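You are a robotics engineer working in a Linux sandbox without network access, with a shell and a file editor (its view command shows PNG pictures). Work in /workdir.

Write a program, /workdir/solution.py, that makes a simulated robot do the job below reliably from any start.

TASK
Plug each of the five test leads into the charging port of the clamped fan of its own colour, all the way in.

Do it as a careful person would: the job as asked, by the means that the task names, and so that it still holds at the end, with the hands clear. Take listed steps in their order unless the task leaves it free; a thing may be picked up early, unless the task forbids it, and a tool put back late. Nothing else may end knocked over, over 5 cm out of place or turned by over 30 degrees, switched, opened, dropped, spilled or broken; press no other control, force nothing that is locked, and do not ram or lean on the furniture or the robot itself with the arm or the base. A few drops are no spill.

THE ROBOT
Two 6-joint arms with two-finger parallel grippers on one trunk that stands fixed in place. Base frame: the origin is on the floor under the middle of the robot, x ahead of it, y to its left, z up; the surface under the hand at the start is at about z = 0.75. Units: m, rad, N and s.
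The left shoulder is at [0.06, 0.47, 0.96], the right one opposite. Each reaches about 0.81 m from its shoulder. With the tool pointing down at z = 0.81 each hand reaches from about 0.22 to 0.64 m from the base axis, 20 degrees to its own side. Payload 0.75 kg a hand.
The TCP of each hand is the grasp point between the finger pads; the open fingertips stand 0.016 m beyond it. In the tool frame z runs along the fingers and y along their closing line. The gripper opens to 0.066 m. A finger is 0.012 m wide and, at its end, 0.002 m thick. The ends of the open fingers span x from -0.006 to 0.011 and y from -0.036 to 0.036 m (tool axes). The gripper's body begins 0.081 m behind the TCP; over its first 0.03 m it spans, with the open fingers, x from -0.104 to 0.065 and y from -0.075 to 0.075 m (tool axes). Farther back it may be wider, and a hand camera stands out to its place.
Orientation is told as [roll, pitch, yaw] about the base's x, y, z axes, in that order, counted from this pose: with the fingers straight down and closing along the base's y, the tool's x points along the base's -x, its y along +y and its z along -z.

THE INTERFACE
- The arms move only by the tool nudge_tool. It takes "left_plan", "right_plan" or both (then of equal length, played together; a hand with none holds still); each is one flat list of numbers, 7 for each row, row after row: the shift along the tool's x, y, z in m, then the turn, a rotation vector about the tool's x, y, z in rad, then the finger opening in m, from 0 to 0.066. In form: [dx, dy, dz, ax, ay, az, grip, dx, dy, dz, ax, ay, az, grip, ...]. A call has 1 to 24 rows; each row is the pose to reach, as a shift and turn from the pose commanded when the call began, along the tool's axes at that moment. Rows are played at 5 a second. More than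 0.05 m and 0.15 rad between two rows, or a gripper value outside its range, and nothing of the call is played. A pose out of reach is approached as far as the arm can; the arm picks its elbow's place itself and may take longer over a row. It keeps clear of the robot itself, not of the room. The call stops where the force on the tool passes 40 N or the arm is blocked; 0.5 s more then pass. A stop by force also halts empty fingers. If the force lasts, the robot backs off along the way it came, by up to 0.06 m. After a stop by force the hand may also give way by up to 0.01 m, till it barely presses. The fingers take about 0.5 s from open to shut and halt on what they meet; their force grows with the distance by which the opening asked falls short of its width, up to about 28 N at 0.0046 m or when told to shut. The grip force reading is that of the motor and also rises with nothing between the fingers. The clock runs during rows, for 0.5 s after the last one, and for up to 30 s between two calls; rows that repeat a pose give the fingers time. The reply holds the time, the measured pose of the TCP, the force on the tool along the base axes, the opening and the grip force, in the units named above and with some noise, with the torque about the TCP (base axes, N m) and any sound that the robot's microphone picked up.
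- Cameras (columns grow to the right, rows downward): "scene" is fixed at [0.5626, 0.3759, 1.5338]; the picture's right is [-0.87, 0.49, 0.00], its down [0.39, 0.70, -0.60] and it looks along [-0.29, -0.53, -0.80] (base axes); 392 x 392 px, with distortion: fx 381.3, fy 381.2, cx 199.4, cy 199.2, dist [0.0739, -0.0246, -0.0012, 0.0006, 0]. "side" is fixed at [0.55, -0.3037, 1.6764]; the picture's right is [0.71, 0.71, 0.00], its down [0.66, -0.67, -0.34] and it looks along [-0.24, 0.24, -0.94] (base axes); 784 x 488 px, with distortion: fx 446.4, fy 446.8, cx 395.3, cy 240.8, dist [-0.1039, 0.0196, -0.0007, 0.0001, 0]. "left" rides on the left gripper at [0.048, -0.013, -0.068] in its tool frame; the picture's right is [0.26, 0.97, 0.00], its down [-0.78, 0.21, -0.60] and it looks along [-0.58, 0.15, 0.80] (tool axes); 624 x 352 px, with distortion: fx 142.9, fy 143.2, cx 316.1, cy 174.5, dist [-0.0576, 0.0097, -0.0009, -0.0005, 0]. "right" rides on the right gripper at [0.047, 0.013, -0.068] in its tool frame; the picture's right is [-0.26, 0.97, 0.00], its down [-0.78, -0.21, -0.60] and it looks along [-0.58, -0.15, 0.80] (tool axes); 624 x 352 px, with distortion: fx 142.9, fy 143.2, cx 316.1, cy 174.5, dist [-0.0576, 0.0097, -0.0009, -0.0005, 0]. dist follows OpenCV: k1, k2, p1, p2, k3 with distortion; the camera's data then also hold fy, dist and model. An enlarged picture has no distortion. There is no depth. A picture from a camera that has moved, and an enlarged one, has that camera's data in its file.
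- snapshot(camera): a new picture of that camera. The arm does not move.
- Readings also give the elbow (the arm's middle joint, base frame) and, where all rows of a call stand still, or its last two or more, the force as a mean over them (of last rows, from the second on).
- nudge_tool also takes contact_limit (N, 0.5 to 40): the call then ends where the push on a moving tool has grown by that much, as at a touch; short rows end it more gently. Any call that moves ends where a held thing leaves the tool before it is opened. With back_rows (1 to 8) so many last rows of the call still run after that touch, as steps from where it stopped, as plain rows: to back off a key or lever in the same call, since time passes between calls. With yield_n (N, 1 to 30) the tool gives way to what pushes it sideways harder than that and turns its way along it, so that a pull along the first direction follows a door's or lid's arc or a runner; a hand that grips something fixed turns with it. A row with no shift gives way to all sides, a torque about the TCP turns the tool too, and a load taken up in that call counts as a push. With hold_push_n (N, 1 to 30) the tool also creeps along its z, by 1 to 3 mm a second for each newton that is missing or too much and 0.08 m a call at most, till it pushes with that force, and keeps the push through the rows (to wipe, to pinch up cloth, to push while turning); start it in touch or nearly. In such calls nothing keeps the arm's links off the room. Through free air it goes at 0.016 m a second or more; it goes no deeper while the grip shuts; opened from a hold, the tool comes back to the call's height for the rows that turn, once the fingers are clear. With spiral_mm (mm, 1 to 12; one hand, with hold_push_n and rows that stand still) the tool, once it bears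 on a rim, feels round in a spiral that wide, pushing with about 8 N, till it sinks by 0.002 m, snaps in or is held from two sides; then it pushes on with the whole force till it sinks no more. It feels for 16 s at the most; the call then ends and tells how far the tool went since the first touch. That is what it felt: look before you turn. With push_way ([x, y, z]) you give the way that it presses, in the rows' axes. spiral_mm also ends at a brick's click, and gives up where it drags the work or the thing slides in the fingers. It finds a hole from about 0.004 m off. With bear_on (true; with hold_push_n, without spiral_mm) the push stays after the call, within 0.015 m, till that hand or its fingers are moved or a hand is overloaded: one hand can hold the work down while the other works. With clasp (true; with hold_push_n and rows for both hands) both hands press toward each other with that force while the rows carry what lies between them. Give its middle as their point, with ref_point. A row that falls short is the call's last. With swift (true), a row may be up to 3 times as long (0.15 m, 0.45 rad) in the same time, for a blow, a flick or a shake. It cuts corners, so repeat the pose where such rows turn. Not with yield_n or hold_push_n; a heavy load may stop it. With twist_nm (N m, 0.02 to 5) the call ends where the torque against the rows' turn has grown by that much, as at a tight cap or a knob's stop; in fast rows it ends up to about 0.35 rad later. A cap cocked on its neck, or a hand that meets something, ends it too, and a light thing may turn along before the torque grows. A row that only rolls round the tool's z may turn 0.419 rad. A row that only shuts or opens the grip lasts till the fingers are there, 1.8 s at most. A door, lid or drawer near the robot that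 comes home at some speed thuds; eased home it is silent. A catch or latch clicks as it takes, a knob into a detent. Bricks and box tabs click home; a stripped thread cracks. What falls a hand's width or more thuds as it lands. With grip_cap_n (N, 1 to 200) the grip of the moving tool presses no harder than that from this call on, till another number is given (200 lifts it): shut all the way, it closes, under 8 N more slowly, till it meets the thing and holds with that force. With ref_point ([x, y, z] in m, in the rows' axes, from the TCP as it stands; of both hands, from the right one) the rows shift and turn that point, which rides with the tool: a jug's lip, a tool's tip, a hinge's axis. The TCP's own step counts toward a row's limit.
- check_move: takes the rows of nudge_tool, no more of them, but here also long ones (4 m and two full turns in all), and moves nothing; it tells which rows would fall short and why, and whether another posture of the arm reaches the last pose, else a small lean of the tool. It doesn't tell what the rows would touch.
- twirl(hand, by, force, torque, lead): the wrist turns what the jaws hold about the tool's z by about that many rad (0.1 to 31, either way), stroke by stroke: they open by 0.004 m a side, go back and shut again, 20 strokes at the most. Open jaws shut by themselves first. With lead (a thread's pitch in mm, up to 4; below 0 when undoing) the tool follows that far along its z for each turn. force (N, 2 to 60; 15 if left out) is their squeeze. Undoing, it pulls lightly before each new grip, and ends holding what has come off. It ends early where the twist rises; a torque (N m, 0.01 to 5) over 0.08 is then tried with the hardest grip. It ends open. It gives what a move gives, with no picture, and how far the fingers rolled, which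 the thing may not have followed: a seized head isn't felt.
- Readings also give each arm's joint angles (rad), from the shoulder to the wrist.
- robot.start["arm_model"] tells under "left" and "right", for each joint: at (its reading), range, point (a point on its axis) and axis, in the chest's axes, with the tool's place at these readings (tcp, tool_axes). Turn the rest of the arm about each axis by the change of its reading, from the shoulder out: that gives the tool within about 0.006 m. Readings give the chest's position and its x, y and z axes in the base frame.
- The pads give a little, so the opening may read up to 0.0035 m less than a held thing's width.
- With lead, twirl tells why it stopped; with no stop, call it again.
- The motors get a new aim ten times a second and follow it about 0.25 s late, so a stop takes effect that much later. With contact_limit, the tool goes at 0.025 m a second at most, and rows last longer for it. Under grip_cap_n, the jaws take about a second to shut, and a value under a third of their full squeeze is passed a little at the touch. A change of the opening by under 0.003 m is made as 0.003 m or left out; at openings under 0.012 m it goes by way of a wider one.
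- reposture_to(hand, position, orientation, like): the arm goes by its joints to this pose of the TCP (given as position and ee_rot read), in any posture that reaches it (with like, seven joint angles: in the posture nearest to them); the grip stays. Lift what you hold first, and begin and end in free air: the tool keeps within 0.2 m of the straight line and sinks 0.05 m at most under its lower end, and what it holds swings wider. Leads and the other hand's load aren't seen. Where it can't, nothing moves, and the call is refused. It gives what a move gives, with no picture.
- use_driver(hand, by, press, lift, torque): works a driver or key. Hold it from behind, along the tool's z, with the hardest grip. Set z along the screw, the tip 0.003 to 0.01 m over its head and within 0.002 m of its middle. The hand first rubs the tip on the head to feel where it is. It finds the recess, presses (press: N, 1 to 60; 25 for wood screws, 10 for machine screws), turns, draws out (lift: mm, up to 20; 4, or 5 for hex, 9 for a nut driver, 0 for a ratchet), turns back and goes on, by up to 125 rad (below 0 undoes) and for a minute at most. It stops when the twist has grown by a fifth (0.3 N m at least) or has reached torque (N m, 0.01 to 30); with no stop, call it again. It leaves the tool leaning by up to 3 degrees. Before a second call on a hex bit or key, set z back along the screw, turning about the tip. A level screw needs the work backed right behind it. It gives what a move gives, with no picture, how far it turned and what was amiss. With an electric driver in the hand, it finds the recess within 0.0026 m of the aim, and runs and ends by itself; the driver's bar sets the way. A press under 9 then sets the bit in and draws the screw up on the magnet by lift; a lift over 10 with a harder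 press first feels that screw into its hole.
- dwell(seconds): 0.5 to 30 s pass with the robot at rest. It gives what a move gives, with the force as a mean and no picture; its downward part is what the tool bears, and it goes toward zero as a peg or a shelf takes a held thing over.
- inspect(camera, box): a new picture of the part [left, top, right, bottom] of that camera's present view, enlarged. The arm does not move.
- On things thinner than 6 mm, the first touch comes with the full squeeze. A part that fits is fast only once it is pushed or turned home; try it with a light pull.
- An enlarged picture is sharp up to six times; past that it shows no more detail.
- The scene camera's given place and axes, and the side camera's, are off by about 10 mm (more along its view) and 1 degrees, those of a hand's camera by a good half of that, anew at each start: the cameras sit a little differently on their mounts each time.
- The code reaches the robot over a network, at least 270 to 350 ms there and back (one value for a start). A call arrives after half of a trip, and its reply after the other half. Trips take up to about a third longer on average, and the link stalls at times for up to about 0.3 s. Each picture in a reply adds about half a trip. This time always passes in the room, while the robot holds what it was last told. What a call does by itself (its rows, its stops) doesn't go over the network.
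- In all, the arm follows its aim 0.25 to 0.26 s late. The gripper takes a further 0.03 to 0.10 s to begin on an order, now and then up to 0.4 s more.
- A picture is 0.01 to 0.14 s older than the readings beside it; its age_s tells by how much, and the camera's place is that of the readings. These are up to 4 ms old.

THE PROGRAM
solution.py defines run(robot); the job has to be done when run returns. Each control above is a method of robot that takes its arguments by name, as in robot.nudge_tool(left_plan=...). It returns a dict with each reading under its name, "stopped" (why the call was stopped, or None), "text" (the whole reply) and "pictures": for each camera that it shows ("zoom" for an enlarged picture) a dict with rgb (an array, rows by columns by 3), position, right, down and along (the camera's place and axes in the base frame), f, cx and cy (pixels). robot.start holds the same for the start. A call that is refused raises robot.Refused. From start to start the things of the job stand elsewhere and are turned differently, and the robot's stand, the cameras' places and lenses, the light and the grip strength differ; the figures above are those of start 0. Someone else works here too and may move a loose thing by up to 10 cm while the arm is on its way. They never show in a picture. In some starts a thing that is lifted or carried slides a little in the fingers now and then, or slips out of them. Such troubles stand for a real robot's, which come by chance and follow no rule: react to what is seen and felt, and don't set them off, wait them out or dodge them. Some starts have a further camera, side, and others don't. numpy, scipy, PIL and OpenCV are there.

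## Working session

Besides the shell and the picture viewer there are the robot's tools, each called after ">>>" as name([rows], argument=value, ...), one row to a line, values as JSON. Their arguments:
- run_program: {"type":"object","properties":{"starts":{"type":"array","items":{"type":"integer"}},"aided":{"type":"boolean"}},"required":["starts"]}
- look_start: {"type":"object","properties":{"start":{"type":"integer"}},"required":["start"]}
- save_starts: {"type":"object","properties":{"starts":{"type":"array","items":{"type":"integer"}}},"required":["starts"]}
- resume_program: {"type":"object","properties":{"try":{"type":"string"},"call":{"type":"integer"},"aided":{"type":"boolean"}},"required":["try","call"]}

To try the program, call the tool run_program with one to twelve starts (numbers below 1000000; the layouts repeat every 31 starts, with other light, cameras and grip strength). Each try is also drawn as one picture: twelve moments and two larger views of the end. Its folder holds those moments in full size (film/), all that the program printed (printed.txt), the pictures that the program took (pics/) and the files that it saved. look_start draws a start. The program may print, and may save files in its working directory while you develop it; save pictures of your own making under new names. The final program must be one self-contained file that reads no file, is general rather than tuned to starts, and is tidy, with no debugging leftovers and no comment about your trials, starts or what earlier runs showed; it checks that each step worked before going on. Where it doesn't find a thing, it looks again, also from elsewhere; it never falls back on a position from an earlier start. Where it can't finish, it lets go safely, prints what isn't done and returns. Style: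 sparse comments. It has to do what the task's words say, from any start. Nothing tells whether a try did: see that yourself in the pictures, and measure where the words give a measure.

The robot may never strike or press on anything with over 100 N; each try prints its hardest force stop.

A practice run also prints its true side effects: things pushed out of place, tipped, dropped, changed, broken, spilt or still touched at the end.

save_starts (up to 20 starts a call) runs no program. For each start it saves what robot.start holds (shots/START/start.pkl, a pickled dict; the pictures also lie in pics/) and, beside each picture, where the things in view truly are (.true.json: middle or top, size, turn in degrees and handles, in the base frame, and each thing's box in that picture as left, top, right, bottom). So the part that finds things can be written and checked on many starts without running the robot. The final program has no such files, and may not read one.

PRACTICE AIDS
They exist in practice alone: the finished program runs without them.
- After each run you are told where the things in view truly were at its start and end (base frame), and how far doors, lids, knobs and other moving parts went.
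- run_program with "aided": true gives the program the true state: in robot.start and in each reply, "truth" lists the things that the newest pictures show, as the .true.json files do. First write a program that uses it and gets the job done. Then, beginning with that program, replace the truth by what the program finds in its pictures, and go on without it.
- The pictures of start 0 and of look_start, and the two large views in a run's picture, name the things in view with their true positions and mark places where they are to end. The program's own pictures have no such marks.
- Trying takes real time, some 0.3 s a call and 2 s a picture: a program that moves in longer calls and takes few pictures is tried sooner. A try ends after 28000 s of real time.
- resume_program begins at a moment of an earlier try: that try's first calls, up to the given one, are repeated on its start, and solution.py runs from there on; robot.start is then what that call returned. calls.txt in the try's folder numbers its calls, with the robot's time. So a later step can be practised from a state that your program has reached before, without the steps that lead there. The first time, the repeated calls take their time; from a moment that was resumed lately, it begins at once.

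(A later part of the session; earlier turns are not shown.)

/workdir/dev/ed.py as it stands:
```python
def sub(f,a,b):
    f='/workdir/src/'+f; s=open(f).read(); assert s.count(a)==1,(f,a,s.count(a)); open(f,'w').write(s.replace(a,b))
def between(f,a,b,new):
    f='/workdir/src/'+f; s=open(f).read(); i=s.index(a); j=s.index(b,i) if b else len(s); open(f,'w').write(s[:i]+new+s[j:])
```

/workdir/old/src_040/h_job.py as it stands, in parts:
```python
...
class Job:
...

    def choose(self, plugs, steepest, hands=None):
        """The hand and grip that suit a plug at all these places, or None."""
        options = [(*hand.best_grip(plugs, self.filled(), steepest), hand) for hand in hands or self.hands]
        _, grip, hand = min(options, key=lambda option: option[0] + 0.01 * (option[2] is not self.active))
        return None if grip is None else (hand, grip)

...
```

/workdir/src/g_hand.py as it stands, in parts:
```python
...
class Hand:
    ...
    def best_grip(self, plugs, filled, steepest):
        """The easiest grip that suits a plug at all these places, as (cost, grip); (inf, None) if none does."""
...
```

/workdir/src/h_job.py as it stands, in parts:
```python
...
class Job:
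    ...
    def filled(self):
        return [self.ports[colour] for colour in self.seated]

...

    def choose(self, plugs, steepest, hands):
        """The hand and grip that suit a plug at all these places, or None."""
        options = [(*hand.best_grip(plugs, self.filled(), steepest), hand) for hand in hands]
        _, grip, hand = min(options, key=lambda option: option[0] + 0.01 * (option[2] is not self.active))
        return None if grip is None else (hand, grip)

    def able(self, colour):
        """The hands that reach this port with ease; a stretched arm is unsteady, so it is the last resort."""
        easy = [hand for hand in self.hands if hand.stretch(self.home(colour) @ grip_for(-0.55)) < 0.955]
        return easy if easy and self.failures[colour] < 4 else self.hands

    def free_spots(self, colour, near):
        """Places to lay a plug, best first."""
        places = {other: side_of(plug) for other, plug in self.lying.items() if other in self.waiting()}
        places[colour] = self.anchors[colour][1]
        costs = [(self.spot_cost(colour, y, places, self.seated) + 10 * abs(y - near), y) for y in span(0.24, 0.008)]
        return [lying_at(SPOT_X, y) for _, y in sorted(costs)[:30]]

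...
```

```bash
cd /workdir && cat src/g_hand.py
```

```text
# ---------------------------------------------------------------- handling

class Trouble(Exception):
    pass


def port_pose(index, depth=0.0):
    return pose(position=(depth, (index - 2) * PORT_PITCH, 0))


def grip_for(pitch, back=0.0):
    """The tool's pose in a plug's frame: the fingers beside its body, their tips level with its underside."""
    tips = PLUG_MIDDLE + [-0.001 - back, 0, 0.005 * abs(np.sin(pitch)) - BODY[2] / 2]
    return pose(attitude(pitch), tips) @ pose(position=-FINGERTIP)


def backed(tool, distance):
    return tool @ pose(position=-distance * Z)


def gap_to(points, boxes):
    """The gap between these points and boxes, each given as its middle and half size."""
    return min(((np.abs(points - middle) - half).max(1).min() for middle, half in boxes), default=np.inf)


def room(tool, boxes):
    """The gap that the half-open fingers leave to these boxes."""
    edges = np.vstack([finger(RELEASE, sign, length)[6:] for length in np.arange(0, 0.08, 0.004) for sign in (-1, 1)])
    return gap_to(apply(tool, np.vstack([edges * [1, share, 1] for share in (1, 0.7, 0.4, 0.1)])), boxes)


def palm_clear(tool, filled):
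    points = apply(tool, PALM)
    return points[:, 2].min() > 0.008 - PORT_HEIGHT and gap_to(points, solids(filled)) > 0.002


def solids(filled):
    """Boxes around the fixture and the plugs that are in."""
    boxes = [(port_pose(index, HANDLE[0] / 2)[:3, 3], HANDLE / 2) for index in range(5)]
    boxes += [(port_pose(index, -0.017)[:3, 3], (0.017, 0.007, 0.005)) for index in filled]
    return boxes + [((GROMMET[0] + 0.1, 0, -0.03), (0.105, 0.235, 0.07))]


class Hand:
    """What one arm can do at the fixture. Poses passed in and out are in the fixture's frame."""

    def __init__(self, robot, side):
        self.arm = Arm(robot, side)
        self.survey = None
        self.held, self.colour = None, None

    def world(self, T):
        return self.survey.frame @ T

    def local(self, T):
        return inverse(self.survey.frame) @ T

    def stretch(self, T):
        """How near the arm is to the end of its reach, or its camera to the robot's pedestal."""
        x, _, z = apply(self.world(T), CAMERA_CORNER)
        return max(self.arm.chain.stretch(self.world(T)), REACH - 5 * max(x - PEDESTAL[0], z - PEDESTAL[1]))

    def within_reach(self, T, limit=REACH):
        while self.arm.chain.stretch(T) > limit:
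            toward = (self.arm.chain.points[1] - T[:3, 3]) * [1, 1, 0]
            T = moved(T, 0.002 * toward / norm(toward))
        return T

    def above(self, T):
        return self.within_reach(backed(T, max(0, CLEAR_HEIGHT - T[2, 3]) / max(0.6, -T[2, 2])))

    def travel(self, T):
        """Moves the empty hand, over the fans and cords if it has far to go."""
        arm, target = self.arm, self.within_reach(self.world(T))
        near = norm((target - arm.tool)[:2, 3]) < 0.03
        if not ((near or arm.go(self.above(arm.tool), self.above(target))) and arm.go(target, pace=0.02, rest=1)):
            raise Trouble("the hand was stopped on its way")

    def park(self, shift=(0, 0, 0)):
        arm = self.arm
        clear = self.above(arm.tool)
        higher = self.within_reach(moved(clear, np.array([-0.01, 0, max(0, 0.93 - clear[2, 3])])), 0.955)
        arm.go(clear, higher, pose(attitude(-0.1), np.array([0.31, 0.39 * arm.sign, 1.0]) + shift))

    def best_grip(self, plugs, filled, steepest):
        """The easiest grip that suits a plug at all these places, as (cost, grip); (inf, None) if none does."""
        best = (np.inf, None)
        cords = [(port_pose(index, -0.05)[:3, 3], (0.025, 0.004, 0.004)) for index in filled]
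        for pitch, back in itertools.product(np.arange(-0.05, steepest - 0.01, -0.1), (0, 0.003, 0.006)):
            grip = grip_for(pitch, back)
            stretch = max(self.stretch(plug @ grip) for plug in plugs)
            cost = 0.25 * abs(pitch - PITCH) + 10 * back + max(stretch, 0.9) + 4 * max(stretch - 0.945, 0)
            if stretch < REACH - 0.003 and cost < best[0] and palm_clear(plugs[0] @ grip, filled):
                gap = min(room(plug @ grip, solids(filled)) for plug in plugs)
                cost += 30 * max(0.007 - gap, 0) + 10 * max(0.004 - room(plugs[0] @ grip, cords), 0)
                if gap > 0.002 and cost < best[0] and self.arm.chain.wrist_allows(self.world(plugs[0] @ grip)):
                    best = (cost, grip)
        return best

    # Calibration

    def find_fingers(self):
        arm, nominal, fits = self.arm, self.arm.mount, []
        for shift in ((0, 0, 0), (0.08, -0.08 * arm.sign, -0.04), (0.04, -0.2 * arm.sign, 0)):
            self.park(shift)
            views = []
            for opening in (0.025, 0.06):
                arm.set_grip(opening)
                views.append(arm.look(apply(arm.tool, FINGERTIP - 0.01 * Z), 3.5))
            fits.append(fit_mount(views, nominal))
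            if fits[-1][1] > 0.75:
                break
        arm.mount = max(fits, key=lambda found: found[1])[0]
        log('fingers', [round(f[1], 2) for f in fits], mm(difference(np.eye(4), inverse(nominal) @ arm.mount)))

    def find_fixture(self):
        """Finds the fans and calibrates the arm on their ports. Returns their colours from right to left."""
        arm, mount = self.arm, self.arm.mount
        stations = ((0.33, 0.06, 1.02, -0.3), (0.42, 0.08, 1.02, -0.4), (0.3, 0.0, 1.05, -0.2), (0.34, 0.2, 1.05, -0.3),
                    (0.28, 0.06, 1.0, -0.45), (0.38, 0.04, 1.04, -0.35))
        for attempt, (x, y, z, pitch) in enumerate(stations):
            arm.offsets, arm.mount, arm.grip = np.zeros(6), mount, OPEN
            arm.go(self.within_reach(pose(attitude(pitch), (x, y * arm.sign, z)), 0.955), rest=1)
            view = arm.look()
            fans = find_fans(view, arm.camera(view), mount, 0.35 - 0.04 * attempt)
            if fans:
                self.survey = Survey(arm, view, fans[1])
                with contextlib.suppress(Trouble):
                    if self.sight_ports():
                        return fans[0]
                self.park()
            log('FIXTURE MISSED', fans)
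        raise Trouble("the fans were not found")

    def sight_ports(self):
        """Sights the ports from several postures. True if the sightings agree."""
        arm, survey = self.arm, self.survey
        near = [index for index in range(5)[::-arm.sign] if self.stretch(port_pose(index) @ grip_for(PITCH)) < 0.95]
        outer, middle, inner = (near[0], near[len(near) // 2], near[-1]) if near else (2 + 2 * arm.sign,) * 3
        inward = -arm.sign * Y
        for index, offset, pitch, steps in ((middle, [-0.07, 0, 0.05], -0.4, [0]),
                                            (middle, [-0.04, 0, 0.06] - 0.02 * inward, -0.45, [-1, 1, -2, 2]),
                                            (outer, [-0.085, 0, -0.01] + 0.01 * inward, -0.35, [0]),
                                            (outer, [-0.03, 0, 0.02], -0.35, [0]),
                                            (inner, [-0.085, 0, -0.01], -0.35, [0]),
                                            (inner, [-0.03, 0, 0.02], -0.35, [0])):
            self.travel(port_pose(index) @ pose(attitude(pitch), offset))
            for step in steps:
                if index + step in range(5):
                    self.sight_port(index + step)
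            if len(steps) > 1 and len(survey.sightings) == 5:
                return False
        return survey.agreeing() >= max(5, len(survey.sightings) - 7)

    def sight_port(self, index):
        arm, survey = self.arm, self.survey
        here = arm.lens.at(arm.joints, arm.width)
        if not survey.hidden(here, index):
            zoom = 6 if survey.doubt(here, index) < 0.004 else 3.5
            survey.sight(arm.look(survey.port(index)[:3, 3], zoom), index)

    def preview(self, index, grip):
        """Sights a port from the posture in which the plug will go in."""
        self.arm.grip = OPEN
        self.travel(port_pose(index, -0.008) @ grip)
        self.sight_port(index)
        log('sight', np.allclose(self.survey.sightings[-1][0].joints, self.arm.joints, atol=.003), self.survey.residuals(self.survey.x)[-2:].round(1))

    # Looking for plugs

    def scan(self, y, filled):
        arm = self.arm
        arm.grip = OPEN
        self.travel(self.local(self.within_reach(self.world(pose(attitude(-0.25), (-0.055, y, 0.09))), 0.955)))
        view = arm.look(apply(arm.camera(), (0, -0.62, 1)), 1.8)
        return TableMap(view, self.local(arm.camera(view)), arm.mount, filled)

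    def look_at(self, plug, grip, distance=0.03):
        arm = self.arm
        arm.grip = 0.05
        self.travel(backed(plug @ grip, distance))
        view = arm.look(apply(self.world(plug), PLUG_MIDDLE), 6)
        return view, self.local(arm.camera(view))

    def measure_lying(self, plug, grip, colour, least):
        """A close look at a loose plug: its exact pose, or None if less than this share of it is seen."""
        for distance in (0.03, 0.055):
            view, camera = self.look_at(plug, grip, distance)
            found, share = plug_on_table(view, camera, self.arm.mount, plug, colour)
            log('lying', round(share, 2), mm(apply(found, PLUG_MIDDLE) - [0, 0, LYING]), Rotation.from_matrix(found[:3, :3]).as_euler('xyz').round(2))
            if share > least:
                return found
        return None

    def measure_seated(self, index, grip, colour):
        """A close look at the plug in a port: its pose and how far it is from home, or None."""
        home = self.local(self.survey.port(index)) @ pose(position=TIP[0] * X)
        for distance in (0.03, 0.05):
            view, camera = self.look_at(home, grip, distance)
            found, share = plug_in_port(view, camera, self.arm.mount, home, colour)
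            log('seated', colour, round(share, 2), round(body_colours(view, inverse(camera) @ found)[colour], 2), mm(difference(home, found)))
            if share > 0.5:
                error = difference(home, found)
                return found, max(-error[0], 0.012 * abs(error[5]))
        return None

    def measure_held(self):
        arm = self.arm
        if arm.width < 0.0095:
            raise Trouble("the plug slipped out")
        view = arm.look(apply(arm.tool @ self.held, PLUG_MIDDLE + 0.002 * X), 6)
        held, share = plug_in_hand(view, arm.mount, self.held, self.colour)
        log('held', round(share, 2), mm(difference(np.eye(4), inverse(self.held) @ held)), arm.width)
        if share > 0.35:
            self.held = held
            shares = body_colours(view, inverse(arm.mount) @ held)
            other = max(("white", *TINTED), key=shares.get)
            if shares[other] > 0.5 and shares[self.colour] < 0.1 and (other, self.colour) != ("white", "black"):
                self.colour = other
                raise Trouble(f"the {other} plug was taken for it")

    # Moving plugs

    def advance(self, target, point, way, gaps, tolerance):
        """Leads the tool along a line, by way of these distances from the target. True if its point arrives on line.

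        The tolerance widens if the last step has to be repeated, as it does when something holds the point aside."""
        arm = self.arm
        for gap, give in zip(gaps + gaps[-1:] * 5, [1] * len(gaps) + [1.4, 1.7, 2, 2, 2]):
            if not arm.steer(moved(target, -gap * way)) or arm.short:
                raise Trouble("the hand was stopped")
            error = apply(arm.tool, point) - apply(target, point)
            log('  0.0', mm(error + MOUTH * way * (abs(way[2]) < .1)), mm(arm.sag).round(), level=2)
            along = error @ way
            aside = (error - along * way) / [give, give, np.sqrt(give)]
            if gap == gaps[-1] and norm(aside) < tolerance and along > -gap - 0.0015 * give:
                return True
        return False

    def grasp(self, plug, grip, colour):
        """Shuts the fingers on a plug; higher up if a cord lies beside it."""
        arm, target = self.arm, self.world(plug @ grip)
        gaps = np.array([0.014, 0.011, 0.007, 0.0035, 0.001]) + 0.004 * abs(plug[2, 1])
        arm.grip = 0.02
        arm.go(backed(target, 0.017), pace=0.008)
        self.advance(target, FINGERTIP, target[:3, 2], list(gaps), 0.0012)
        for again in (True, False):
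            arm.set_grip(0.0)
            gap = (apply(arm.tool, FINGERTIP) - apply(target, FINGERTIP)) @ self.world(plug)[:3, :3]
            log('pick', mm(gap), arm.width)
            if 0.0102 < arm.width < 0.0126:
                self.held, self.colour = inverse(grip) @ pose(position=-gap * [1, 0, 1]), colour
                return
            if arm.width < 0.0102 or not again:
                break
            arm.set_grip(0.02)
            arm.go(moved(target, 0.014 * Z), pace=0.005)
            self.advance(target, FINGERTIP, -Z, [0.011, 0.007, 0.0035], 0.0012)
        self.let_go()
        raise Trouble("the fingers did not close on the plug")

    def pick(self, plug, grip, colour):
        self.grasp(plug, grip, colour)
        self.carry(moved(plug, np.array([min(-0.003, -0.015 - plug[0, 3]), 0, 0.02])))
        self.measure_held()

    def plug(self):
        return self.local(self.arm.tool @ self.held)

    def carry(self, *plugs):
        stops = [self.within_reach(self.world(plug @ inverse(self.held)), REACH + 0.005) for plug in plugs]
        if not self.arm.go(*stops, pace=0.012, rest=1):
            raise Trouble("the hand was stopped while carrying")

    def bring(self, goal, filled):
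        """Carries the held plug to the goal, around the plugs that are already in."""
        (x, y, z), end = self.plug()[:3, 3], goal[1, 3]
        ports = [port_pose(index)[1, 3] for index in filled]
        passed = [port for port in ports if min(y, end) - 0.04 < port < max(y, end) + 0.04]
        if passed:
            last = end if goal[2, 3] < -0.01 else np.clip(end, min(passed) - 0.04, max(passed) + 0.04)
            stops = [(-0.05, y, z), (-0.05, y, 0.02), (-0.05, last, 0.02)]
        else:
            stops = [(min(x, -0.03), y, max(z, goal[2, 3]))]
        self.carry(*[pose(position=stop) for stop in stops], goal)

    def let_go(self):
        arm = self.arm
        arm.relax()
        arm.set_grip(RELEASE)
        self.held = None
        arm.go(self.within_reach(backed(arm.tool, 0.032)), pace=0.008, rest=1)

    def lay_down(self, spot, filled):
        self.bring(moved(spot, 0.03 * Z), filled)
        self.carry(moved(spot, 0.012 * Z))
        self.advance(self.world(spot @ inverse(self.held)), FINGERTIP, -Z, [0.008, 0.004, 0.0015], 0.005)
        self.let_go()

    # Plugging in

    def from_port(self, index):
        """The shift and turn of the held plug's end from a port's mouth."""
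        return difference(np.eye(4), inverse(self.survey.port(index)) @ self.arm.tool @ self.held)

    def lead_in(self, index, offset):
        """Brings the held plug's end to a port's mouth. True if it arrives on line."""
        port = self.survey.port(index)
        target = port @ pose(position=offset + MOUTH * X) @ inverse(self.held)
        return self.advance(target, self.held[:3, 3], port[:3, 0], [0.014, 0.01, 0.007, 0.004, 0.002, 0.0], 0.0009)

    def press(self, index, offset):
        """Pushes harder step by step, for as long as the plug keeps on line. True once it snaps home.

        Once the plug is inside, the port guides it and the arm follows."""
        arm, port, push, progress = self.arm, self.survey.port(index), 0.0, 0.0
        arm.sounds = ""
        error = self.from_port(index)[:3] - offset
        while push < 32:
            if progress < 0.001:
                push += 2.5
                arm.add_push(self.held[:3, 3], port[:3, 0], 2.5)
            line, slack = offset + arm.drift(push), 0.001 * (error[0] > ENTERED)
            step = np.r_[error[0] + 0.0006, np.clip(error[1:], -slack, slack) * [1, 0]]
            free = arm.steer(port @ pose(position=line + step) @ inverse(self.held))
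            before, error = error, self.from_port(index)[:3] - line
            progress = error[0] - before[0]
            log(' %4.1f' % push, mm(error + offset), mm(arm.sag + arm.load).round(), arm.sounds, level=2)
            jammed = push > 9 and error[0] < min(ENTERED, 0.00018 * push - 0.0006)
            astray = norm(error[1:] / [1.4, 1]) > 0.0016 + 1.2 * slack or error[0] > TIP[0] + 0.0035
            if "snap" in arm.sounds or jammed or astray or not free or arm.width < 0.0095:
                break
        arm.relax()
        return "snap" in arm.sounds

    def withdraw(self, index):
        """Draws the held plug straight out of a port."""
        port = self.survey.port(index)
        self.advance(port @ pose(position=-0.014 * X) @ inverse(self.held), self.held[:3, 3], -port[:3, 0],
                     [0.012, 0.008, 0.004, 0.0], 0.003)

    def insert(self, index):
        """Plugs the held plug in and lets go. True if it was heard to snap home, False if it only seems home."""
        inside = False
        for y, z in AIMS:
            error = self.from_port(index)
            inside = not inside and error[0] > ENTERED and norm(error[1:3]) < 0.002 and norm(error[3:]) < 0.1
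            if inside:
                snapped = self.press(index, error[:3] * [0, 0.5, 0.5])
            else:
                if error[0] > -0.008:
                    self.withdraw(index)
                self.measure_held()
                tool, offset = port_pose(index, TIP[0]) @ inverse(self.held), np.array([0, y, z]) / 1000
                if room(tool, solids(())) < 0.001 or self.stretch(tool) > REACH + 0.003 or tool[2, 2] > -0.7:
                    raise Trouble("the plug sits badly in the fingers")
                snapped = self.lead_in(index, offset) and self.press(index, offset)
            log('push', snapped, mm(self.from_port(index)[:3]), self.arm.sounds, 'sighted')
            if snapped or inside and self.from_port(index)[0] > TIP[0] - 0.001:
                self.let_go()
                return snapped
        self.withdraw(index)
        raise Trouble("the plug did not go in")
```

```bash
cd /workdir && cat brief.sh odd.sh build.sh && ./odd.sh 046 | head -150
```

```text
#!/bin/bash
# usage: brief.sh RUNPREFIX  -> compact digest of each start
for d in /workdir/runs/$1_start*; do echo "== $(basename $d)"; python3 - $d <<'P'
import sys,re
out=[]
for l in open(sys.argv[1]+'/full.txt'):
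    n,t=l.rstrip().split('] ',1); n=n[1:]; w=t.split()
    nums=lambda s:[float(x) for x in re.findall(r'-?\d+\.?\d*',s)]
    if w[0] in('TAKE',): out.append(f"\n{n}:{w[1]} {w[2][0]}{w[4]} {'in' if abs(nums(t)[-1])<1 else 'mv'}")
    elif w[0]=='lying': out.append(f"L{w[1]}")
    elif w[0]=='pick': v=nums(t); out.append(f"P({v[0]:.0f},{v[1]:.0f},{v[2]:.0f} w{v[3]*1000:.1f})")
    elif w[0]=='held': v=nums(t); out.append(f"H{w[1]}"+(f"[dx{v[1]:.0f} dz{v[3]:.0f} p{v[5]:.0f}]" if max(abs(v[1]),abs(v[3]))>2.5 or abs(v[5])>120 else ''))
    elif w[0]=='push': v=nums(t); out.append(('OK' if w[1]=='True' else 'FAIL')+f"({v[0]},{v[1]},{v[2]})"+('' if 'snap' in t or w[1]!='True' else 'nosnap')+('' if 'sighted' in t else 'u'))
    elif w[0]=='seated': v=nums(t); out.append(f"S{w[1][:2]}{w[2]}/{v[2]}")
    elif w[0]=='sight' and (w[1]!='True' or max(map(abs,nums(t)))>2.5): out.append(t.replace(' ',''))
    elif w[0]=='!' and 'snap' not in t: out.append(f"\n  {n} "+re.sub(r'stops so far: \d+, the hardest at \d+ N','',t).strip()[:110]+'\n')
    elif w[0] in('TROUBLE','FIXTURE','ERR'): out.append(f"\n  {n} "+t[:100])
    elif w[0] in('left','right'): out.append(f"{w[0]} {w[6]}/{w[7]}")
    elif w[0]=='fingers': out.append('F'+t[8:t.index(']')+1].replace('np.float64',''))
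print(' '.join(out))
P
done
#!/bin/bash
# only the noteworthy bits of each start
./brief.sh $1 | grep -oE "^== .*|TROUBLE.*|FIXTURE.*|! .*|FAIL\([^)]*\)|[LH]0\.[0-6][0-9]*(\[[^]]*\])?|H[01]\.[0-9]*\[[^]]*\]|S[a-z][a-z]0\.[0-6][0-9]*/[^ ]*|sight[^ ]*|nosnap|w(1[3-9]|[0-9])\.[0-9]|F\[\(0\.[0-8][^]]*\]" | cut -c1-120 | tr '\n' ' ' | sed 's/== /\n/g'; echo
#!/bin/bash
# usage: build.sh [dev/exp.py]  -> solution.py   (no argument: final build, log lines stripped)
cd /workdir
if [ -z "$1" ]; then cat src/*.py | grep -vE '^\s*log\(' > solution.py; else cat src/*.py dev/rec.py "$@" > solution.py; fi
python3 -m py_compile solution.py

046_start102 sightFalse[-0.2-0.1] 
046_start106 sightFalse[0.-0.1] w13.0 w13.3 TROUBLE yellow the fingers did not close on the plug  w13.3 w7.3 TROUBLE yellow the fingers did not close on the plug  ! travel heard: pop w13.4 w7.1 TROUBLE yellow the fingers did not close on the plug  w13.4 w13.4 TROUBLE yellow the fingers did not close on the plug  w13.4 w13.3 TROUBLE yellow the fingers did not close on the plug  w13.4 w13.3 TROUBLE yellow the fingers did not close on the plug  w0.6 TROUBLE yellow the fingers did not close on the plug  sightFalse[-2.30.1] w13.4 w7.2 TROUBLE yellow the fingers did not close on the plug  w13.4 w13.4 TROUBLE yellow the fingers did not close on the plug Sbl0.9/0.1 Swh0.3/-4.8 Swh0.29/-4.7 Sbl0.87/0.5 Spi0.92/-0.2  sightFalse[-0.-0.4] 
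046_start129 H0.62 H0.64 w13.4 w7.3 TROUBLE yellow the fingers did not close on the plug  w13.1 w7.2 TROUBLE yellow the fingers did not close on the plug  w7.1 TROUBLE yellow the fingers did not close on the plug  w13.0 w7.1 TROUBLE yellow the fingers did not close on the plug  TROUBLE yellow the plug is out of reach  L0.04 L0.64 L0.16 L0.32 L0.47 TROUBLE yellow the plug is out of reach  L0.05 L0.49 L0.36 TROUBLE yellow the plug is out of reach  L0.03 L0.35 L0.15 L0.22 sightFalse[0.30.4] TROUBLE yellow the plug is out of reach  sightFalse[0.30.4] TROUBLE yellow the plug is out of reach Spi0.93/0.5 Sbl0.86/0.6 Swh0.91/-2.2 P(0,-0,1 w11.2)  ! steer heard: pop 
046_start137 L0.58 w13.3 TROUBLE yellow the fingers did not close on the plug  ! park heard: pop  stopped in row 7 (left hand): the force on the tool passed its limit at 40 N (the readings  ! travel right hand out of reach, approached as far as the arm can: row 10 (row 10: the arm would meet the oth ! travel right hand out of reach, approached as far as the arm can: row 1 (row 1: the arm would meet the other ! travel right hand out of reach, approached as far as the arm can: row 1 (row 1: the arm would meet the other ! travel right hand out of reach, approached as far as the arm can: row 1 (row 1: the arm would meet the other ! park right hand out of reach, approached as far as the arm can: row 2 (row 2: the arm would meet the other a H0.63 Swh0.24/-4.1 Swh0.25/-3.3 TROUBLE white the plug is out of reach  L0.0 L0.0 TROUBLE white the plug is out of reach Swh0.21/-3.9 Swh0.21/-3.8  TROUBLE white the plug was not found  L0.0 L0.0 TROUBLE white the plug is out of reach  TROUBLE white the plug is out of reach Swh0.12/-3.5 Swh0.18/-3.4  TROUBLE white the plug was not found Swh0.23/-3.8 Swh0.24/-3.5  TROUBLE white the plug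 was not found  L0.0 L0.0 TROUBLE white the plug is out of reach Swh0.21/-4.0 Swh0.18/-3.8  TROUBLE white the plug was not found Sbl0.9/1.4 Sye0.91/0.6 Sbl0.84/0.8 Spi0.9/0.3 
046_start36 H0.68 H0.69 ! steer heard: pop H0.61[dx5 dz-2 p14] H0.73[dx3 dz-0 p25] FAIL(-2.2,-0.8,0.2) H0.66[dx3 dz1 p-70] Swh0.2/-5.0 Swh0.19/-5.0 TROUBLE white the plug is out of reach  TROUBLE white the plug is out of reach  TROUBLE white the plug is out of reach  TROUBLE white the plug is out of reach Swh0.21/-4.9 Swh0.21/-4.6  TROUBLE white the plug was not found  TROUBLE white the plug is out of reach  TROUBLE white the plug is out of reach  L0.0 L0.0 TROUBLE white the plug is out of reach Swh0.2/-5.1 Swh0.21/-5.0  TROUBLE white the plug was not found Sbl0.86/0.6 Sye0.91/0.3 Sbl0.88/0.7 Spi0.93/0.4 
046_start98 H0.64 H0.66 L0.62 w13.7 w7.2 TROUBLE yellow the fingers did not close on the plug  w8.3 TROUBLE yellow the fingers did not close on the plug  w13.3 w7.2 TROUBLE yellow the fingers did not close on the plug  w7.2 TROUBLE yellow the fingers did not close on the plug  w13.3 w13.3 TROUBLE yellow the fingers did not close on the plug  w7.2 TROUBLE yellow the fingers did not close on the plug  w7.2 TROUBLE yellow the fingers did not close on the plug  w13.3 w7.2 TROUBLE yellow the fingers did not close on the plug  w13.3 w7.2 TROUBLE yellow the fingers did not close on the plug Sbl0.87/0.5 Swh0.89/-0.4 P(0,0,3 w11.2)  ! steer heard: pop 
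```

```bash
cd /workdir && cat src/a_geom.py src/b_arm.py
```

```text
"""Plugs five coloured test leads into the charging ports of the clamped fans of the same colour."""
import contextlib
import copy
import itertools
import re

import cv2
import numpy as np
from scipy.optimize import linear_sum_assignment
from scipy.spatial.transform import Rotation

X, Y, Z = np.eye(3)
FINGERS_DOWN = np.diag([-1.0, 1.0, -1.0])
JOINTS = [0, 1, 3, 4, 5, 6]
STIFFNESS = np.array([75, 230, 170, 50, 120, 10.0])
PLAY = np.array([0.0043, 0.011, 0.006, 0.001, 0.0005, 0.003])
WRIST_DRIFT = 0.00126
OPEN, RELEASE = 0.066, 0.028
REACH = 0.975
FINGERTIP = np.array([0.0025, 0, 0.016])
CAMERA_CORNER, PEDESTAL = (0.065, 0, -0.081), (0.182, 0.838)
PALM = [(x, y, -0.081) for x in np.linspace(-0.104, 0.065, 12) for y in np.linspace(-0.075, 0.075, 11)]
TABLE, CLEAR_HEIGHT = 0.75, 0.88
PITCH = -0.35
# Where to aim at a port, try after try, in mm to the left of and above its middle.
AIMS = [(0, 0)] * 3 + [(0.7, 0), (-0.7, 0), (0, 0.8), (0, -0.8), (0, 0), (1.3, 0), (-1.3, 0), (0, 1.5), (0, -1.5)]

# Sizes of the equipment.
PORT_HALF, PORT_RIM = np.array([0.0048, 0.00185]), 0.00073
PORT_HEIGHT, PORT_PITCH = 0.0665, 0.08
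MOUTH, ENTERED = 0.0003, 0.003
HANDLE = np.array([0.1, 0.042, 0.032])
TIP, TIP_CHAMFER = np.array([0.0065, 0.0083, 0.0026]), np.array([0.00186, 0.00084, 0.00084])
BODY, BODY_ROUND = np.array([0.024, 0.0125, 0.0085]), 0.002
RELIEF = 0.007
PLUG_MIDDLE = -(TIP[0] + BODY[0] / 2) * X
LYING = BODY[2] / 2 - PORT_HEIGHT
GROMMET, CORD = np.array([0.05, 0.02, -0.0585]), 0.225
SPOT_X = -0.056

# The redness and blueness of the mat and the fingers; each colour's lowest and highest redness, blueness, brightness.
MAT, FINGER_TINT = (-0.23, -0.125), np.array([-0.05, 0, -0.02])
COLOURS = {"pink": [(0.1, -0.17, -0.7), (1.5, 0.17, 3)],
           "yellow": [(-0.07, -4, -0.6), (0.7, -0.28, 3)],
           "blue": [(-1.5, 0.11, -0.45), (-0.07, 1.5, 3)],
           "white": [(-0.1, -0.1, 0.2), (0.1, 0.1, 3)],
           "black": [(-0.11, -0.06, -1.8), (0.1, 0.16, 0.0)]}
TINTED = ("pink", "yellow", "blue")


# ---------------------------------------------------------------- geometry

def turn(vector):
    return cv2.Rodrigues(np.asarray(vector, float))[0]


def pose(rotation=np.eye(3), position=(0, 0, 0)):
    T = np.eye(4)
    T[:3, :3], T[:3, 3] = rotation, position
    return T


def twist(v):
    return pose(turn(v[3:6]), v[:3])


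def inverse(T):
    return pose(T[:3, :3].T, -T[:3, :3].T @ T[:3, 3])


def apply(T, points):
    return np.asarray(points, float) @ T[:3, :3].T + T[:3, 3]


def difference(A, B):
    """Shift and turn, in base axes, from pose A to pose B."""
    return np.r_[B[:3, 3] - A[:3, 3], Rotation.from_matrix(B[:3, :3] @ A[:3, :3].T).as_rotvec()]


def moved(T, step):
    return pose(turn(step[3:6]) @ T[:3, :3] if len(step) > 3 else T[:3, :3], T[:3, 3] + step[:3])


def heading(T):
    return np.arctan2(T[1, 0], T[0, 0])


def norm(v):
    return float(np.linalg.norm(v))


def attitude(pitch, yaw=0.0):
    return turn(yaw * Z) @ turn(pitch * Y) @ FINGERS_DOWN


def grid(*axes):
    return np.array(list(itertools.product(*axes)))


def span(reach, step):
    return np.arange(-round(reach / step), round(reach / step) + 1) * step


def fit(residuals, x, mean, sigma, rounds=5, soft=2.0):
    """Robust Gauss-Newton fit with a Gaussian prior. Returns the estimate and its covariance."""
    x, sigma = np.array(x, float), np.asarray(sigma, float)
    for _ in range(rounds):
        r = residuals(x)
        J = np.array([residuals(x + 1e-3 * step) - r for step in np.diag(sigma)]).T * 1e3
        weights = 1 / (1 + (r / soft) ** 2)
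        information = J.T @ (weights[:, None] * J) + np.eye(len(x))
        x -= sigma * np.linalg.solve(information, J.T @ (weights * r) + (x - mean) / sigma)
    return x, np.linalg.inv(information) * np.outer(sigma, sigma)


class View:
    """A picture, its lens, and the camera's pose as the motors read it."""

    def __init__(self, picture):
        self.rgb = np.asarray(picture["rgb"], np.float32)
        self.f = np.array([picture["f"], picture.get("fy", picture["f"])], float)
        self.c = np.array([picture["cx"], picture["cy"]], float)
        self.dist = picture.get("dist")
        axes = np.array([picture["right"], picture["down"], picture["along"]], float).T
        self.read = pose(Rotation.from_matrix(axes).as_matrix(), picture["position"])
        self.size = np.array(self.rgb.shape[1::-1])

    def project(self, points):
        """Pixels of points given in the camera's frame."""
        xy = points[..., :2] / np.maximum(points[..., 2:], 1e-4)
        if self.dist is not None:
            k1, k2, p1, p2 = self.dist[:4]
            x, y = xy[..., 0], xy[..., 1]
            r2 = np.minimum(x * x + y * y, 9.0)
            k = 1 + k1 * r2 + k2 * r2 * r2
            xy = np.stack([x * k + 2 * p1 * x * y + p2 * (r2 + 2 * x * x),
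                           y * k + p1 * (r2 + 2 * y * y) + 2 * p2 * x * y], -1)
        return xy * self.f + self.c

    def at(self, joints, width):
        """This lens with the arm in another posture."""
        view = copy.copy(self)
        view.joints, view.width = joints, width
        return view

    def holds(self, uv, margin=0):
        return np.all((uv >= margin) & (uv <= self.size - 1 - margin), -1)

    def sample(self, uv, image=None):
        uv = np.asarray(uv, np.float32)
        return cv2.remap(self.rgb if image is None else image, uv[..., 0], uv[..., 1], cv2.INTER_LINEAR,
                         borderMode=cv2.BORDER_REPLICATE)


def hull(uv):
    return cv2.convexHull(uv.astype(np.float32), returnPoints=False).ravel()


def depth_in(polygon, uv):
    """How far each pixel lies inside a convex polygon; negative outside."""
    edges = np.roll(polygon, -1, 0) - polygon
    normals = np.stack([-edges[:, 1], edges[:, 0]], 1) / (np.linalg.norm(edges, axis=1)[:, None] + 1e-9)
    normals *= np.sign(((polygon.mean(0) - polygon) * normals).sum(1))[:, None]
    return (uv @ normals.T - (polygon * normals).sum(1)).min(-1)


def outline(view, corners, spacing):
    """Points along the silhouette of a convex solid: mixing weights of its corners, and outward normals."""
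    uv = view.project(corners)
    ring = hull(uv)
    ends = np.roll(ring, -1)
    lengths = np.linalg.norm(uv[ends] - uv[ring], axis=1)
    stations = np.r_[0, np.cumsum(lengths)]
    along = np.arange(spacing / 2, stations[-1], spacing)
    edge = np.searchsorted(stations, along) - 1
    share = (along - stations[edge]) / lengths[edge]
    a, b = ring[edge], ends[edge]
    share = share / corners[b, 2] / (share / corners[b, 2] + (1 - share) / corners[a, 2])
    weights = np.zeros((len(along), len(corners)))
    weights[np.arange(len(along)), a] = 1 - share
    weights[np.arange(len(along)), b] = share
    tangents = (uv[b] - uv[a]) / lengths[edge, None]
    normals = np.stack([tangents[:, 1], -tangents[:, 0]], 1)
    normals *= np.sign(((uv[a] - uv[ring].mean(0)) * normals).sum(1))[:, None]
    return weights, normals


def profiles(view, image, uv, normals, reach, width=2):
    """Image values along each normal at half-pixel steps, averaged a little along the edge."""
    offsets = np.arange(-reach, reach + 0.01, 0.5)
    line = uv[:, None] + offsets[:, None] * normals[:, None]
    tangents = normals[:, None, ::-1] * [1, -1]
    return offsets, np.mean([view.sample(line + t * tangents, image) for t in range(-width, width + 1)], 0)


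def peaks(offsets, strength):
    """Sub-sample place and height of the highest value in each row."""
    rows = np.arange(len(strength))
    best = np.clip(strength.argmax(1), 1, len(offsets) - 2)
    left, mid, right = (strength[rows, best + k] for k in (-1, 0, 1))
    shift = np.clip(0.5 * (left - right) / np.minimum(left - 2 * mid + right, -1e-9), -1, 1)
    return offsets[best] + shift * (offsets[1] - offsets[0]), mid


# ---------------------------------------------------------------- arms

class Chain:
    """Kinematics of one arm."""

    def __init__(self, start, side):
        model = start["arm_model"][side]
        chest = np.array(start["chest position"], float)
        self.rest, self.ranges = np.array(model["at"])[JOINTS], np.array(model["range"])[JOINTS]
        self.points = np.array(model["point"])[JOINTS] + chest
        self.axes = np.array([axis / norm(axis) for axis in np.array(model["axis"])[JOINTS]])
        self.home = pose(Rotation.from_matrix(np.transpose(model["tool_axes"])).as_matrix(), model["tcp"] + chest)

    def stretch(self, tool):
        """The wrist's distance from the shoulder at this pose, as a share of the arm's full length."""
        shoulder, elbow, wrist = self.points[[1, 2, 4]]
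        length = norm(elbow - shoulder) + norm(wrist - elbow)
        return norm(apply(tool @ inverse(self.home), wrist) - shoulder) / length

    def wrist_allows(self, tool):
        """Whether this pose leaves the wrist's joints well within their ranges."""
        joints = self.solve(tool, self.rest)
        return np.all(((joints > self.ranges[:, 0] + 0.4) & (joints < self.ranges[:, 1] - 0.4))[3:])

    def links(self, joints):
        frames = [np.eye(4)]
        for axis, point, angle in zip(self.axes, self.points, joints - self.rest):
            R = turn(axis * angle)
            frames.append(frames[-1] @ pose(R, point - R @ point))
        return frames

    def tool(self, joints):
        return self.links(joints)[-1] @ self.home

    def jacobian(self, joints, point=(0, 0, 0)):
        """Motion of a point of the tool, and the tool's turn, for each joint."""
        frames = self.links(joints)
        axes = np.array([T[:3, :3] @ axis for T, axis in zip(frames, self.axes)])
        pivots = np.array([apply(T, p) for T, p in zip(frames, self.points)])
        return np.vstack([np.cross(axes, apply(frames[-1] @ self.home, point) - pivots).T, axes.T])

    def solve(self, target, joints):
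        joints = np.array(joints, float)
        for _ in range(40):
            error = difference(self.tool(joints), target)
            if np.abs(error).max() < 1e-6:
                break
            J = self.jacobian(joints)
            step = np.linalg.solve(J.T @ J + 1e-7 * np.eye(6), J.T @ error)
            joints += step * min(1, 0.3 / np.abs(step).max())
        return joints


class Arm:
    """An arm and its camera. `read` and `aim` are as the motors have them; all other poses are calibrated."""

    def __init__(self, robot, side):
        self.robot, self.side = robot, side
        self.sign = 1 if side == "left" else -1
        self.chain = Chain(robot.start, side)
        self.offsets = np.zeros(6)
        self.take(robot.start)
        self.aim, self.grip = self.read, OPEN
        self.followed, self.sag, self.load = self.joints, np.zeros(6), np.zeros(6)
        self.sounds, self.short = "", None
        self.lens = View(robot.start["pictures"][side])
        self.mount = inverse(self.read) @ self.lens.read
        self.mounts_read = [self.mount]
        self.cast = colour_cast(self.lens.at(self.joints, self.width), self.mount)

    def take(self, reply):
        side = self.side
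        self.read = pose(Rotation.from_euler("xyz", reply[side + "_ee_rot"]).as_matrix() @ FINGERS_DOWN,
                         reply[side + "_position"])
        self.joints = self.chain.solve(self.read, np.array(reply[side + "_joint angles"])[JOINTS])
        self.width = reply[side + "_width"]

    @property
    def tool(self):
        return self.chain.tool(self.joints + self.offsets)

    def camera(self, view=None):
        return self.chain.tool((self.joints if view is None else view.joints) + self.offsets) @ self.mount

    def joints_for(self, target):
        return self.chain.solve(target, self.joints + self.offsets) - self.offsets

    def rows(self, aims):
        steps = [difference(np.eye(4), inverse(self.aim) @ T) for T in aims]
        return {self.side + "_plan": [float(x) for step in steps for x in (*step, self.grip)]}

    def play(self, aims, trust=1.0):
        """Commands the poses in turn, passing over any that are out of reach. False if the arm was stopped.

        Also tracks where play alone would leave the joints, and by how much they sag from there."""
        while aims:
            lead = self.path(aims[:1], 0.04)[:-1]
            part = (lead + aims)[:24]
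            reply = self.robot.nudge_tool(**self.rows(part))
            self.take(reply)
            self.sounds += "".join(line for line in reply["text"].splitlines() if line.startswith("heard"))
            self.short = short = re.search(r"out of reach.*?row (\d+)", reply["text"])
            if short or reply["stopped"]:
                self.aim, self.followed, self.load = self.read, self.joints, np.zeros(6)
            else:
                for self.aim in part[-5:]:
                    commanded = self.chain.solve(self.aim, self.joints)
                    self.followed = np.clip(self.followed, commanded - PLAY, commanded + PLAY)
                self.sag += trust * (self.followed - self.joints - self.load - self.sag)
            if reply["stopped"]:
                return False
            aims = aims[max(1, (int(short[1]) if short else 24) - len(lead)):]
        return True

    def path(self, aims, pace):
        poses, last = [], self.aim
        for aim in aims:
            step = difference(last, aim)
            count = int(max(norm(step[:3]) / pace, norm(step[3:]) / min(0.12, 8 * pace))) + 1
            poses += [moved(last, step * k / count) for k in range(1, count + 1)]
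            last = aim
        return poses

    def go(self, *targets, pace=0.035, rest=0):
        poses = self.path([self.chain.tool(self.joints_for(T)) for T in targets], pace)
        return self.play(poses + poses[-1:] * rest)

    def steer(self, target):
        """One short, exact step."""
        goal = self.joints_for(target)
        aim = self.chain.tool(goal + self.sag + self.load + PLAY * np.clip((goal - self.joints) / 0.001, -1, 1))
        poses = self.path([aim], 0.004)
        return self.play(poses + poses[-1:], 0.5)

    def add_push(self, point, way, newtons):
        """Makes the next steps push with a point of the tool, without bending the soft joints aside.

        Once the first joint is near its limit, further force goes straight away from the shoulder."""
        if abs(self.sag[0] + self.load[0]) > 0.098:
            way = (apply(self.tool, point) - self.chain.points[1]) * [1, 1, 0]
        torques = self.chain.jacobian(self.joints + self.offsets, point)[:3].T @ way / norm(way) * newtons
        self.load += torques / STIFFNESS

    def drift(self, newtons):
        """How far the reading moves aside under such a push; this grows with the error of the wrist's bend."""
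        return WRIST_DRIFT * self.sign * self.offsets[4] * newtons * Y

    def relax(self):
        self.load = np.zeros(6)
        self.play(self.path([self.chain.tool(self.joints + self.sag)], 0.008), 0.0)

        self.grip = opening
        if not self.play([self.aim] * 2, 0.0):
            self.play([self.aim] * 2, 0.0)

    def look(self, at=None, zoom=6.0):
        """A picture; enlarged around the point `at` if one is given."""
        if at is None:
            reply = self.robot.snapshot(camera=self.side)
        else:
            half = self.lens.size / zoom / 2
            middle = np.clip(self.lens.project(apply(inverse(self.camera()), at)), half, self.lens.size - half)
            corner = np.round(middle - half)
            box = np.r_[corner, np.minimum(corner + np.round(2 * half), self.lens.size)]
            reply = self.robot.inspect(camera=self.side, box=[int(edge) for edge in box])
        view = View(next(iter(reply["pictures"].values())))
        view.rgb = balanced(view.rgb, self.cast)
        self.mounts_read.append(inverse(self.read) @ view.read)
        mount = np.median(self.mounts_read, 0)
        mount[:3, :3] = Rotation.from_matrix(mount[:3, :3]).as_matrix()
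        view.joints = self.chain.solve(view.read @ inverse(mount), self.joints)
        view.width = self.width
        return view


# ---------------------------------------------------------------- fingers

def finger(width, sign, length=0.03):
    """Corners of the end of a finger, in the tool's frame."""
    tip = np.array([[0.005, 0, 0], [-0.005, 0, 0], [0.005, 0.0016, 0], [-0.005, 0.0016, 0]])
    taper = np.array([[0.194, 0.096, -1], [-0.351, 0.096, -1], [0.194, 0.45, -1], [-0.351, 0.45, -1]])
    return (np.vstack([tip, tip + length * taper]) + FINGERTIP + [0, width / 2, 0]) * [1, sign, 1]


def finger_edges(view, mount, spacing):
    """Points of the fingertips' silhouettes in the tool's frame, and their normals in the picture."""
    points, normals = [], []
    for sign in (-1, 1):
        corners = finger(view.width, sign)
        weights, outward = outline(view, apply(inverse(mount), corners), spacing)
        near_tip = (weights @ corners)[:, 2] > FINGERTIP[2] - 0.022
        points.append((weights @ corners)[near_tip])
        normals.append(outward[near_tip])
    return np.vstack(points), np.vstack(normals)


def fit_mount(views, nominal):
    """The camera's true place on the hand, from the fingers' outlines, and the share of them that fits."""
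    images = [np.sqrt(view.rgb[..., 1]) for view in views]
    shifts = grid(span(0.01, 0.001), span(0.01, 0.001), span(0.021, 0.003))
    scores = np.zeros(len(shifts))
    for view, image in zip(views, images):
        points, normals = finger_edges(view, nominal, 10)
        uv = view.project(apply(inverse(nominal), points) - shifts[:, None])
        blurred = cv2.GaussianBlur(image, (0, 0), 2.5)
        step = view.sample(uv + 5 * normals, blurred) - view.sample(uv - 5 * normals, blurred)
        scores += (np.maximum(np.clip(step, 0, 1.5), np.clip(-step, 0, 1.0)) * view.holds(uv, 5)).sum(1)
    x = np.r_[shifts[scores.argmax()], 0, 0, 0]
    for reach in (10, 5, 3):
        edges = []
        for view, image in zip(views, images):
            points, normals = finger_edges(view, nominal @ twist(x), 4)
            uv = view.project(apply(inverse(nominal @ twist(x)), points))
            offsets, values = profiles(view, cv2.GaussianBlur(image, (0, 0), 0.8), uv, normals, reach)
            slope = np.gradient(values, axis=1)
            found = uv + peaks(offsets, np.maximum(slope, -0.6 * slope))[0][:, None] * normals
            seen = view.holds(uv, reach)
            edges.append((view, points[seen], normals[seen], found[seen]))

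        def residuals(x):
            T = inverse(nominal @ twist(x))
            return np.concatenate([((v.project(apply(T, p)) - uv) * n).sum(1) for v, p, n, uv in edges])

        x, _ = fit(residuals, x, 0, [0.004, 0.004, 0.008, 0.007, 0.007, 0.007], soft=reach / 4)
    return nominal @ twist(x), np.mean(np.abs(residuals(x)) < 1)
```

```bash
cd /workdir && python3 - <<'E'
from dev.ed import *
between('h_job.py','    def able(self, colour):','    def free_spots','')
sub('h_job.py','''    def choose(self, plugs, steepest, hands):
        """The hand and grip that suit a plug at all these places, or None."""
        options = [(*hand.best_grip(plugs, self.filled(), steepest), hand) for hand in hands]''','''    def choose(self, plugs, steepest, hands=None):
        """The hand and grip that suit a plug at all these places, or None."""
        options = [(*hand.best_grip(plugs, self.filled(), steepest), hand) for hand in hands or self.hands]''')
E
sed -n 115,200p src/h_job.py; cat dev/ed.py; ./brief.sh 040_start98 2>/dev/null; ls runs | tail -30
```

```text
            for other in order[order.index(colour) + 1:]:
                effort, y = min((1 + self.overhang(colour, y) + self.spot_cost(other, y, places, done), y)
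                                for y in beyond)
                hindrance = self.overhang(colour, places[other])
                cost += min(effort, hindrance)
                if effort + self.failures[other] < hindrance:
                    places[other] = y
                    steps.append((other, y))
            start = places.pop(colour)
            cost += 0.1 * sum(min(start, port) < side_of(self.home(other)) < max(start, port) for other in done)
            swept = sorted((start, port, self.anchors[colour][1]))
            cost += sum(swept[0] < place < swept[2] for place in places.values())
            steps.append((colour, None))
            done.append(colour)
        return cost, steps

    def choose(self, plugs, steepest, hands=None):
        """The hand and grip that suit a plug at all these places, or None."""
        options = [(*hand.best_grip(plugs, self.filled(), steepest), hand) for hand in hands or self.hands]
        _, grip, hand = min(options, key=lambda option: option[0] + 0.01 * (option[2] is not self.active))
        return None if grip is None else (hand, grip)

    def free_spots(self, colour, near):
        """Places to lay a plug, best first."""
        places = {other: side_of(plug) for other, plug in self.lying.items() if other in self.waiting()}
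        places[colour] = self.anchors[colour][1]
        costs = [(self.spot_cost(colour, y, places, self.seated) + 10 * abs(y - near), y) for y in span(0.24, 0.008)]
        return [lying_at(SPOT_X, y) for _, y in sorted(costs)[:30]]

    # Doing

    def take(self, colour, goal, steepest, hands):
        """Looks closely at a plug and picks it up for the goal. None if it lay elsewhere and the plan needs redoing."""
        guess = self.lying[colour]
        hand, grip = self.choose([guess, goal], steepest, hands)
        log('TAKE', colour, hand.arm.side, 'pitch', round(np.arcsin(grip[0, 2]), 2), 'to', mm(goal[:3, 3]))
        if goal[2, 3] > LYING:
            self.use(hand).preview(self.ports[colour], grip)
        plug = self.use(hand).measure_lying(guess, grip, colour, max(0.25, 0.45 - 0.1 * self.failures[colour]))
        if plug is None:
            self.misses[colour].append(guess)
            self.search(colour, side_of(guess))
            return None
        poses = [levelled(plug, share) for share in (1, 0.6, 0.3)[self.failures[colour] // 2 % 3:]]
        plug = self.lying[colour] = next((T for T in poses if self.choose([T, goal], steepest, hands)), poses[-1])
        choice = self.choose([plug, goal], steepest, [hand])
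        change = choice and difference(guess @ grip, plug @ choice[1])
        if choice is None or norm(change[:3]) > 0.016 or norm(change[3:]) > 0.4:
            return None
        del self.lying[colour]
        self.misses[colour] = []
        hand.pick(plug, choice[1], colour)
        return hand

    def fetch(self, colour, goal, steepest, hands):
        """Like take; but a plug that none of these hands can bring to the goal is first laid where one can."""
        plug = self.lying[colour]
        if self.choose([plug, goal], steepest, hands):
            return self.take(colour, goal, steepest, hands)
        for spot in self.free_spots(colour, side_of(plug)):
            if self.choose([spot, goal], steepest, hands) and self.choose([plug, spot], -0.75, self.hands):
                return self.move(colour, spot)
        self.misses[colour].append(self.lying.pop(colour))
        raise Trouble("the plug is out of reach")

    def move(self, colour, spot):
        hand = self.fetch(colour, spot, -0.75, self.hands)
        if hand:
            hand.lay_down(spot, self.filled())
            self.search(colour, side_of(spot))

    def plug_in(self, colour):
        hand = self.fetch(colour, self.home(colour), -0.65, self.able(colour))
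        if hand:
            hand.bring(port_pose(self.ports[colour], -0.018), self.filled())
            self.insert(hand, colour)
            if not self.confirm(colour):
                raise Trouble("the plug did not stay in")

    def insert(self, hand, colour):
        self.latched.discard(colour)
        if hand.insert(self.ports[colour]):
            self.latched.add(colour)

    def confirm(self, colour):
        """Looks whether a plug is straight and all the way in; pushes it anew if not, or if it never snapped."""
def sub(f,a,b):
    f='/workdir/src/'+f; s=open(f).read(); assert s.count(a)==1,(f,a,s.count(a)); open(f,'w').write(s.replace(a,b))
def between(f,a,b,new):
    f='/workdir/src/'+f; s=open(f).read(); i=s.index(a); j=s.index(b,i) if b else len(s); open(f,'w').write(s[:i]+new+s[j:])
== 040_start98_start*
037_start19
038_start43
038_start44
038_start45
038_start47
038_start48
039_start33
039_start35
039_start37
039_start40
039_start41
039_start64
040_start100
040_start101
040_start102
040_start103
040_start104
040_start93
040_start94
040_start95
040_start96
040_start97
040_start98
040_start99
046_start102
046_start106
046_start129
046_start137
046_start36
046_start98
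```

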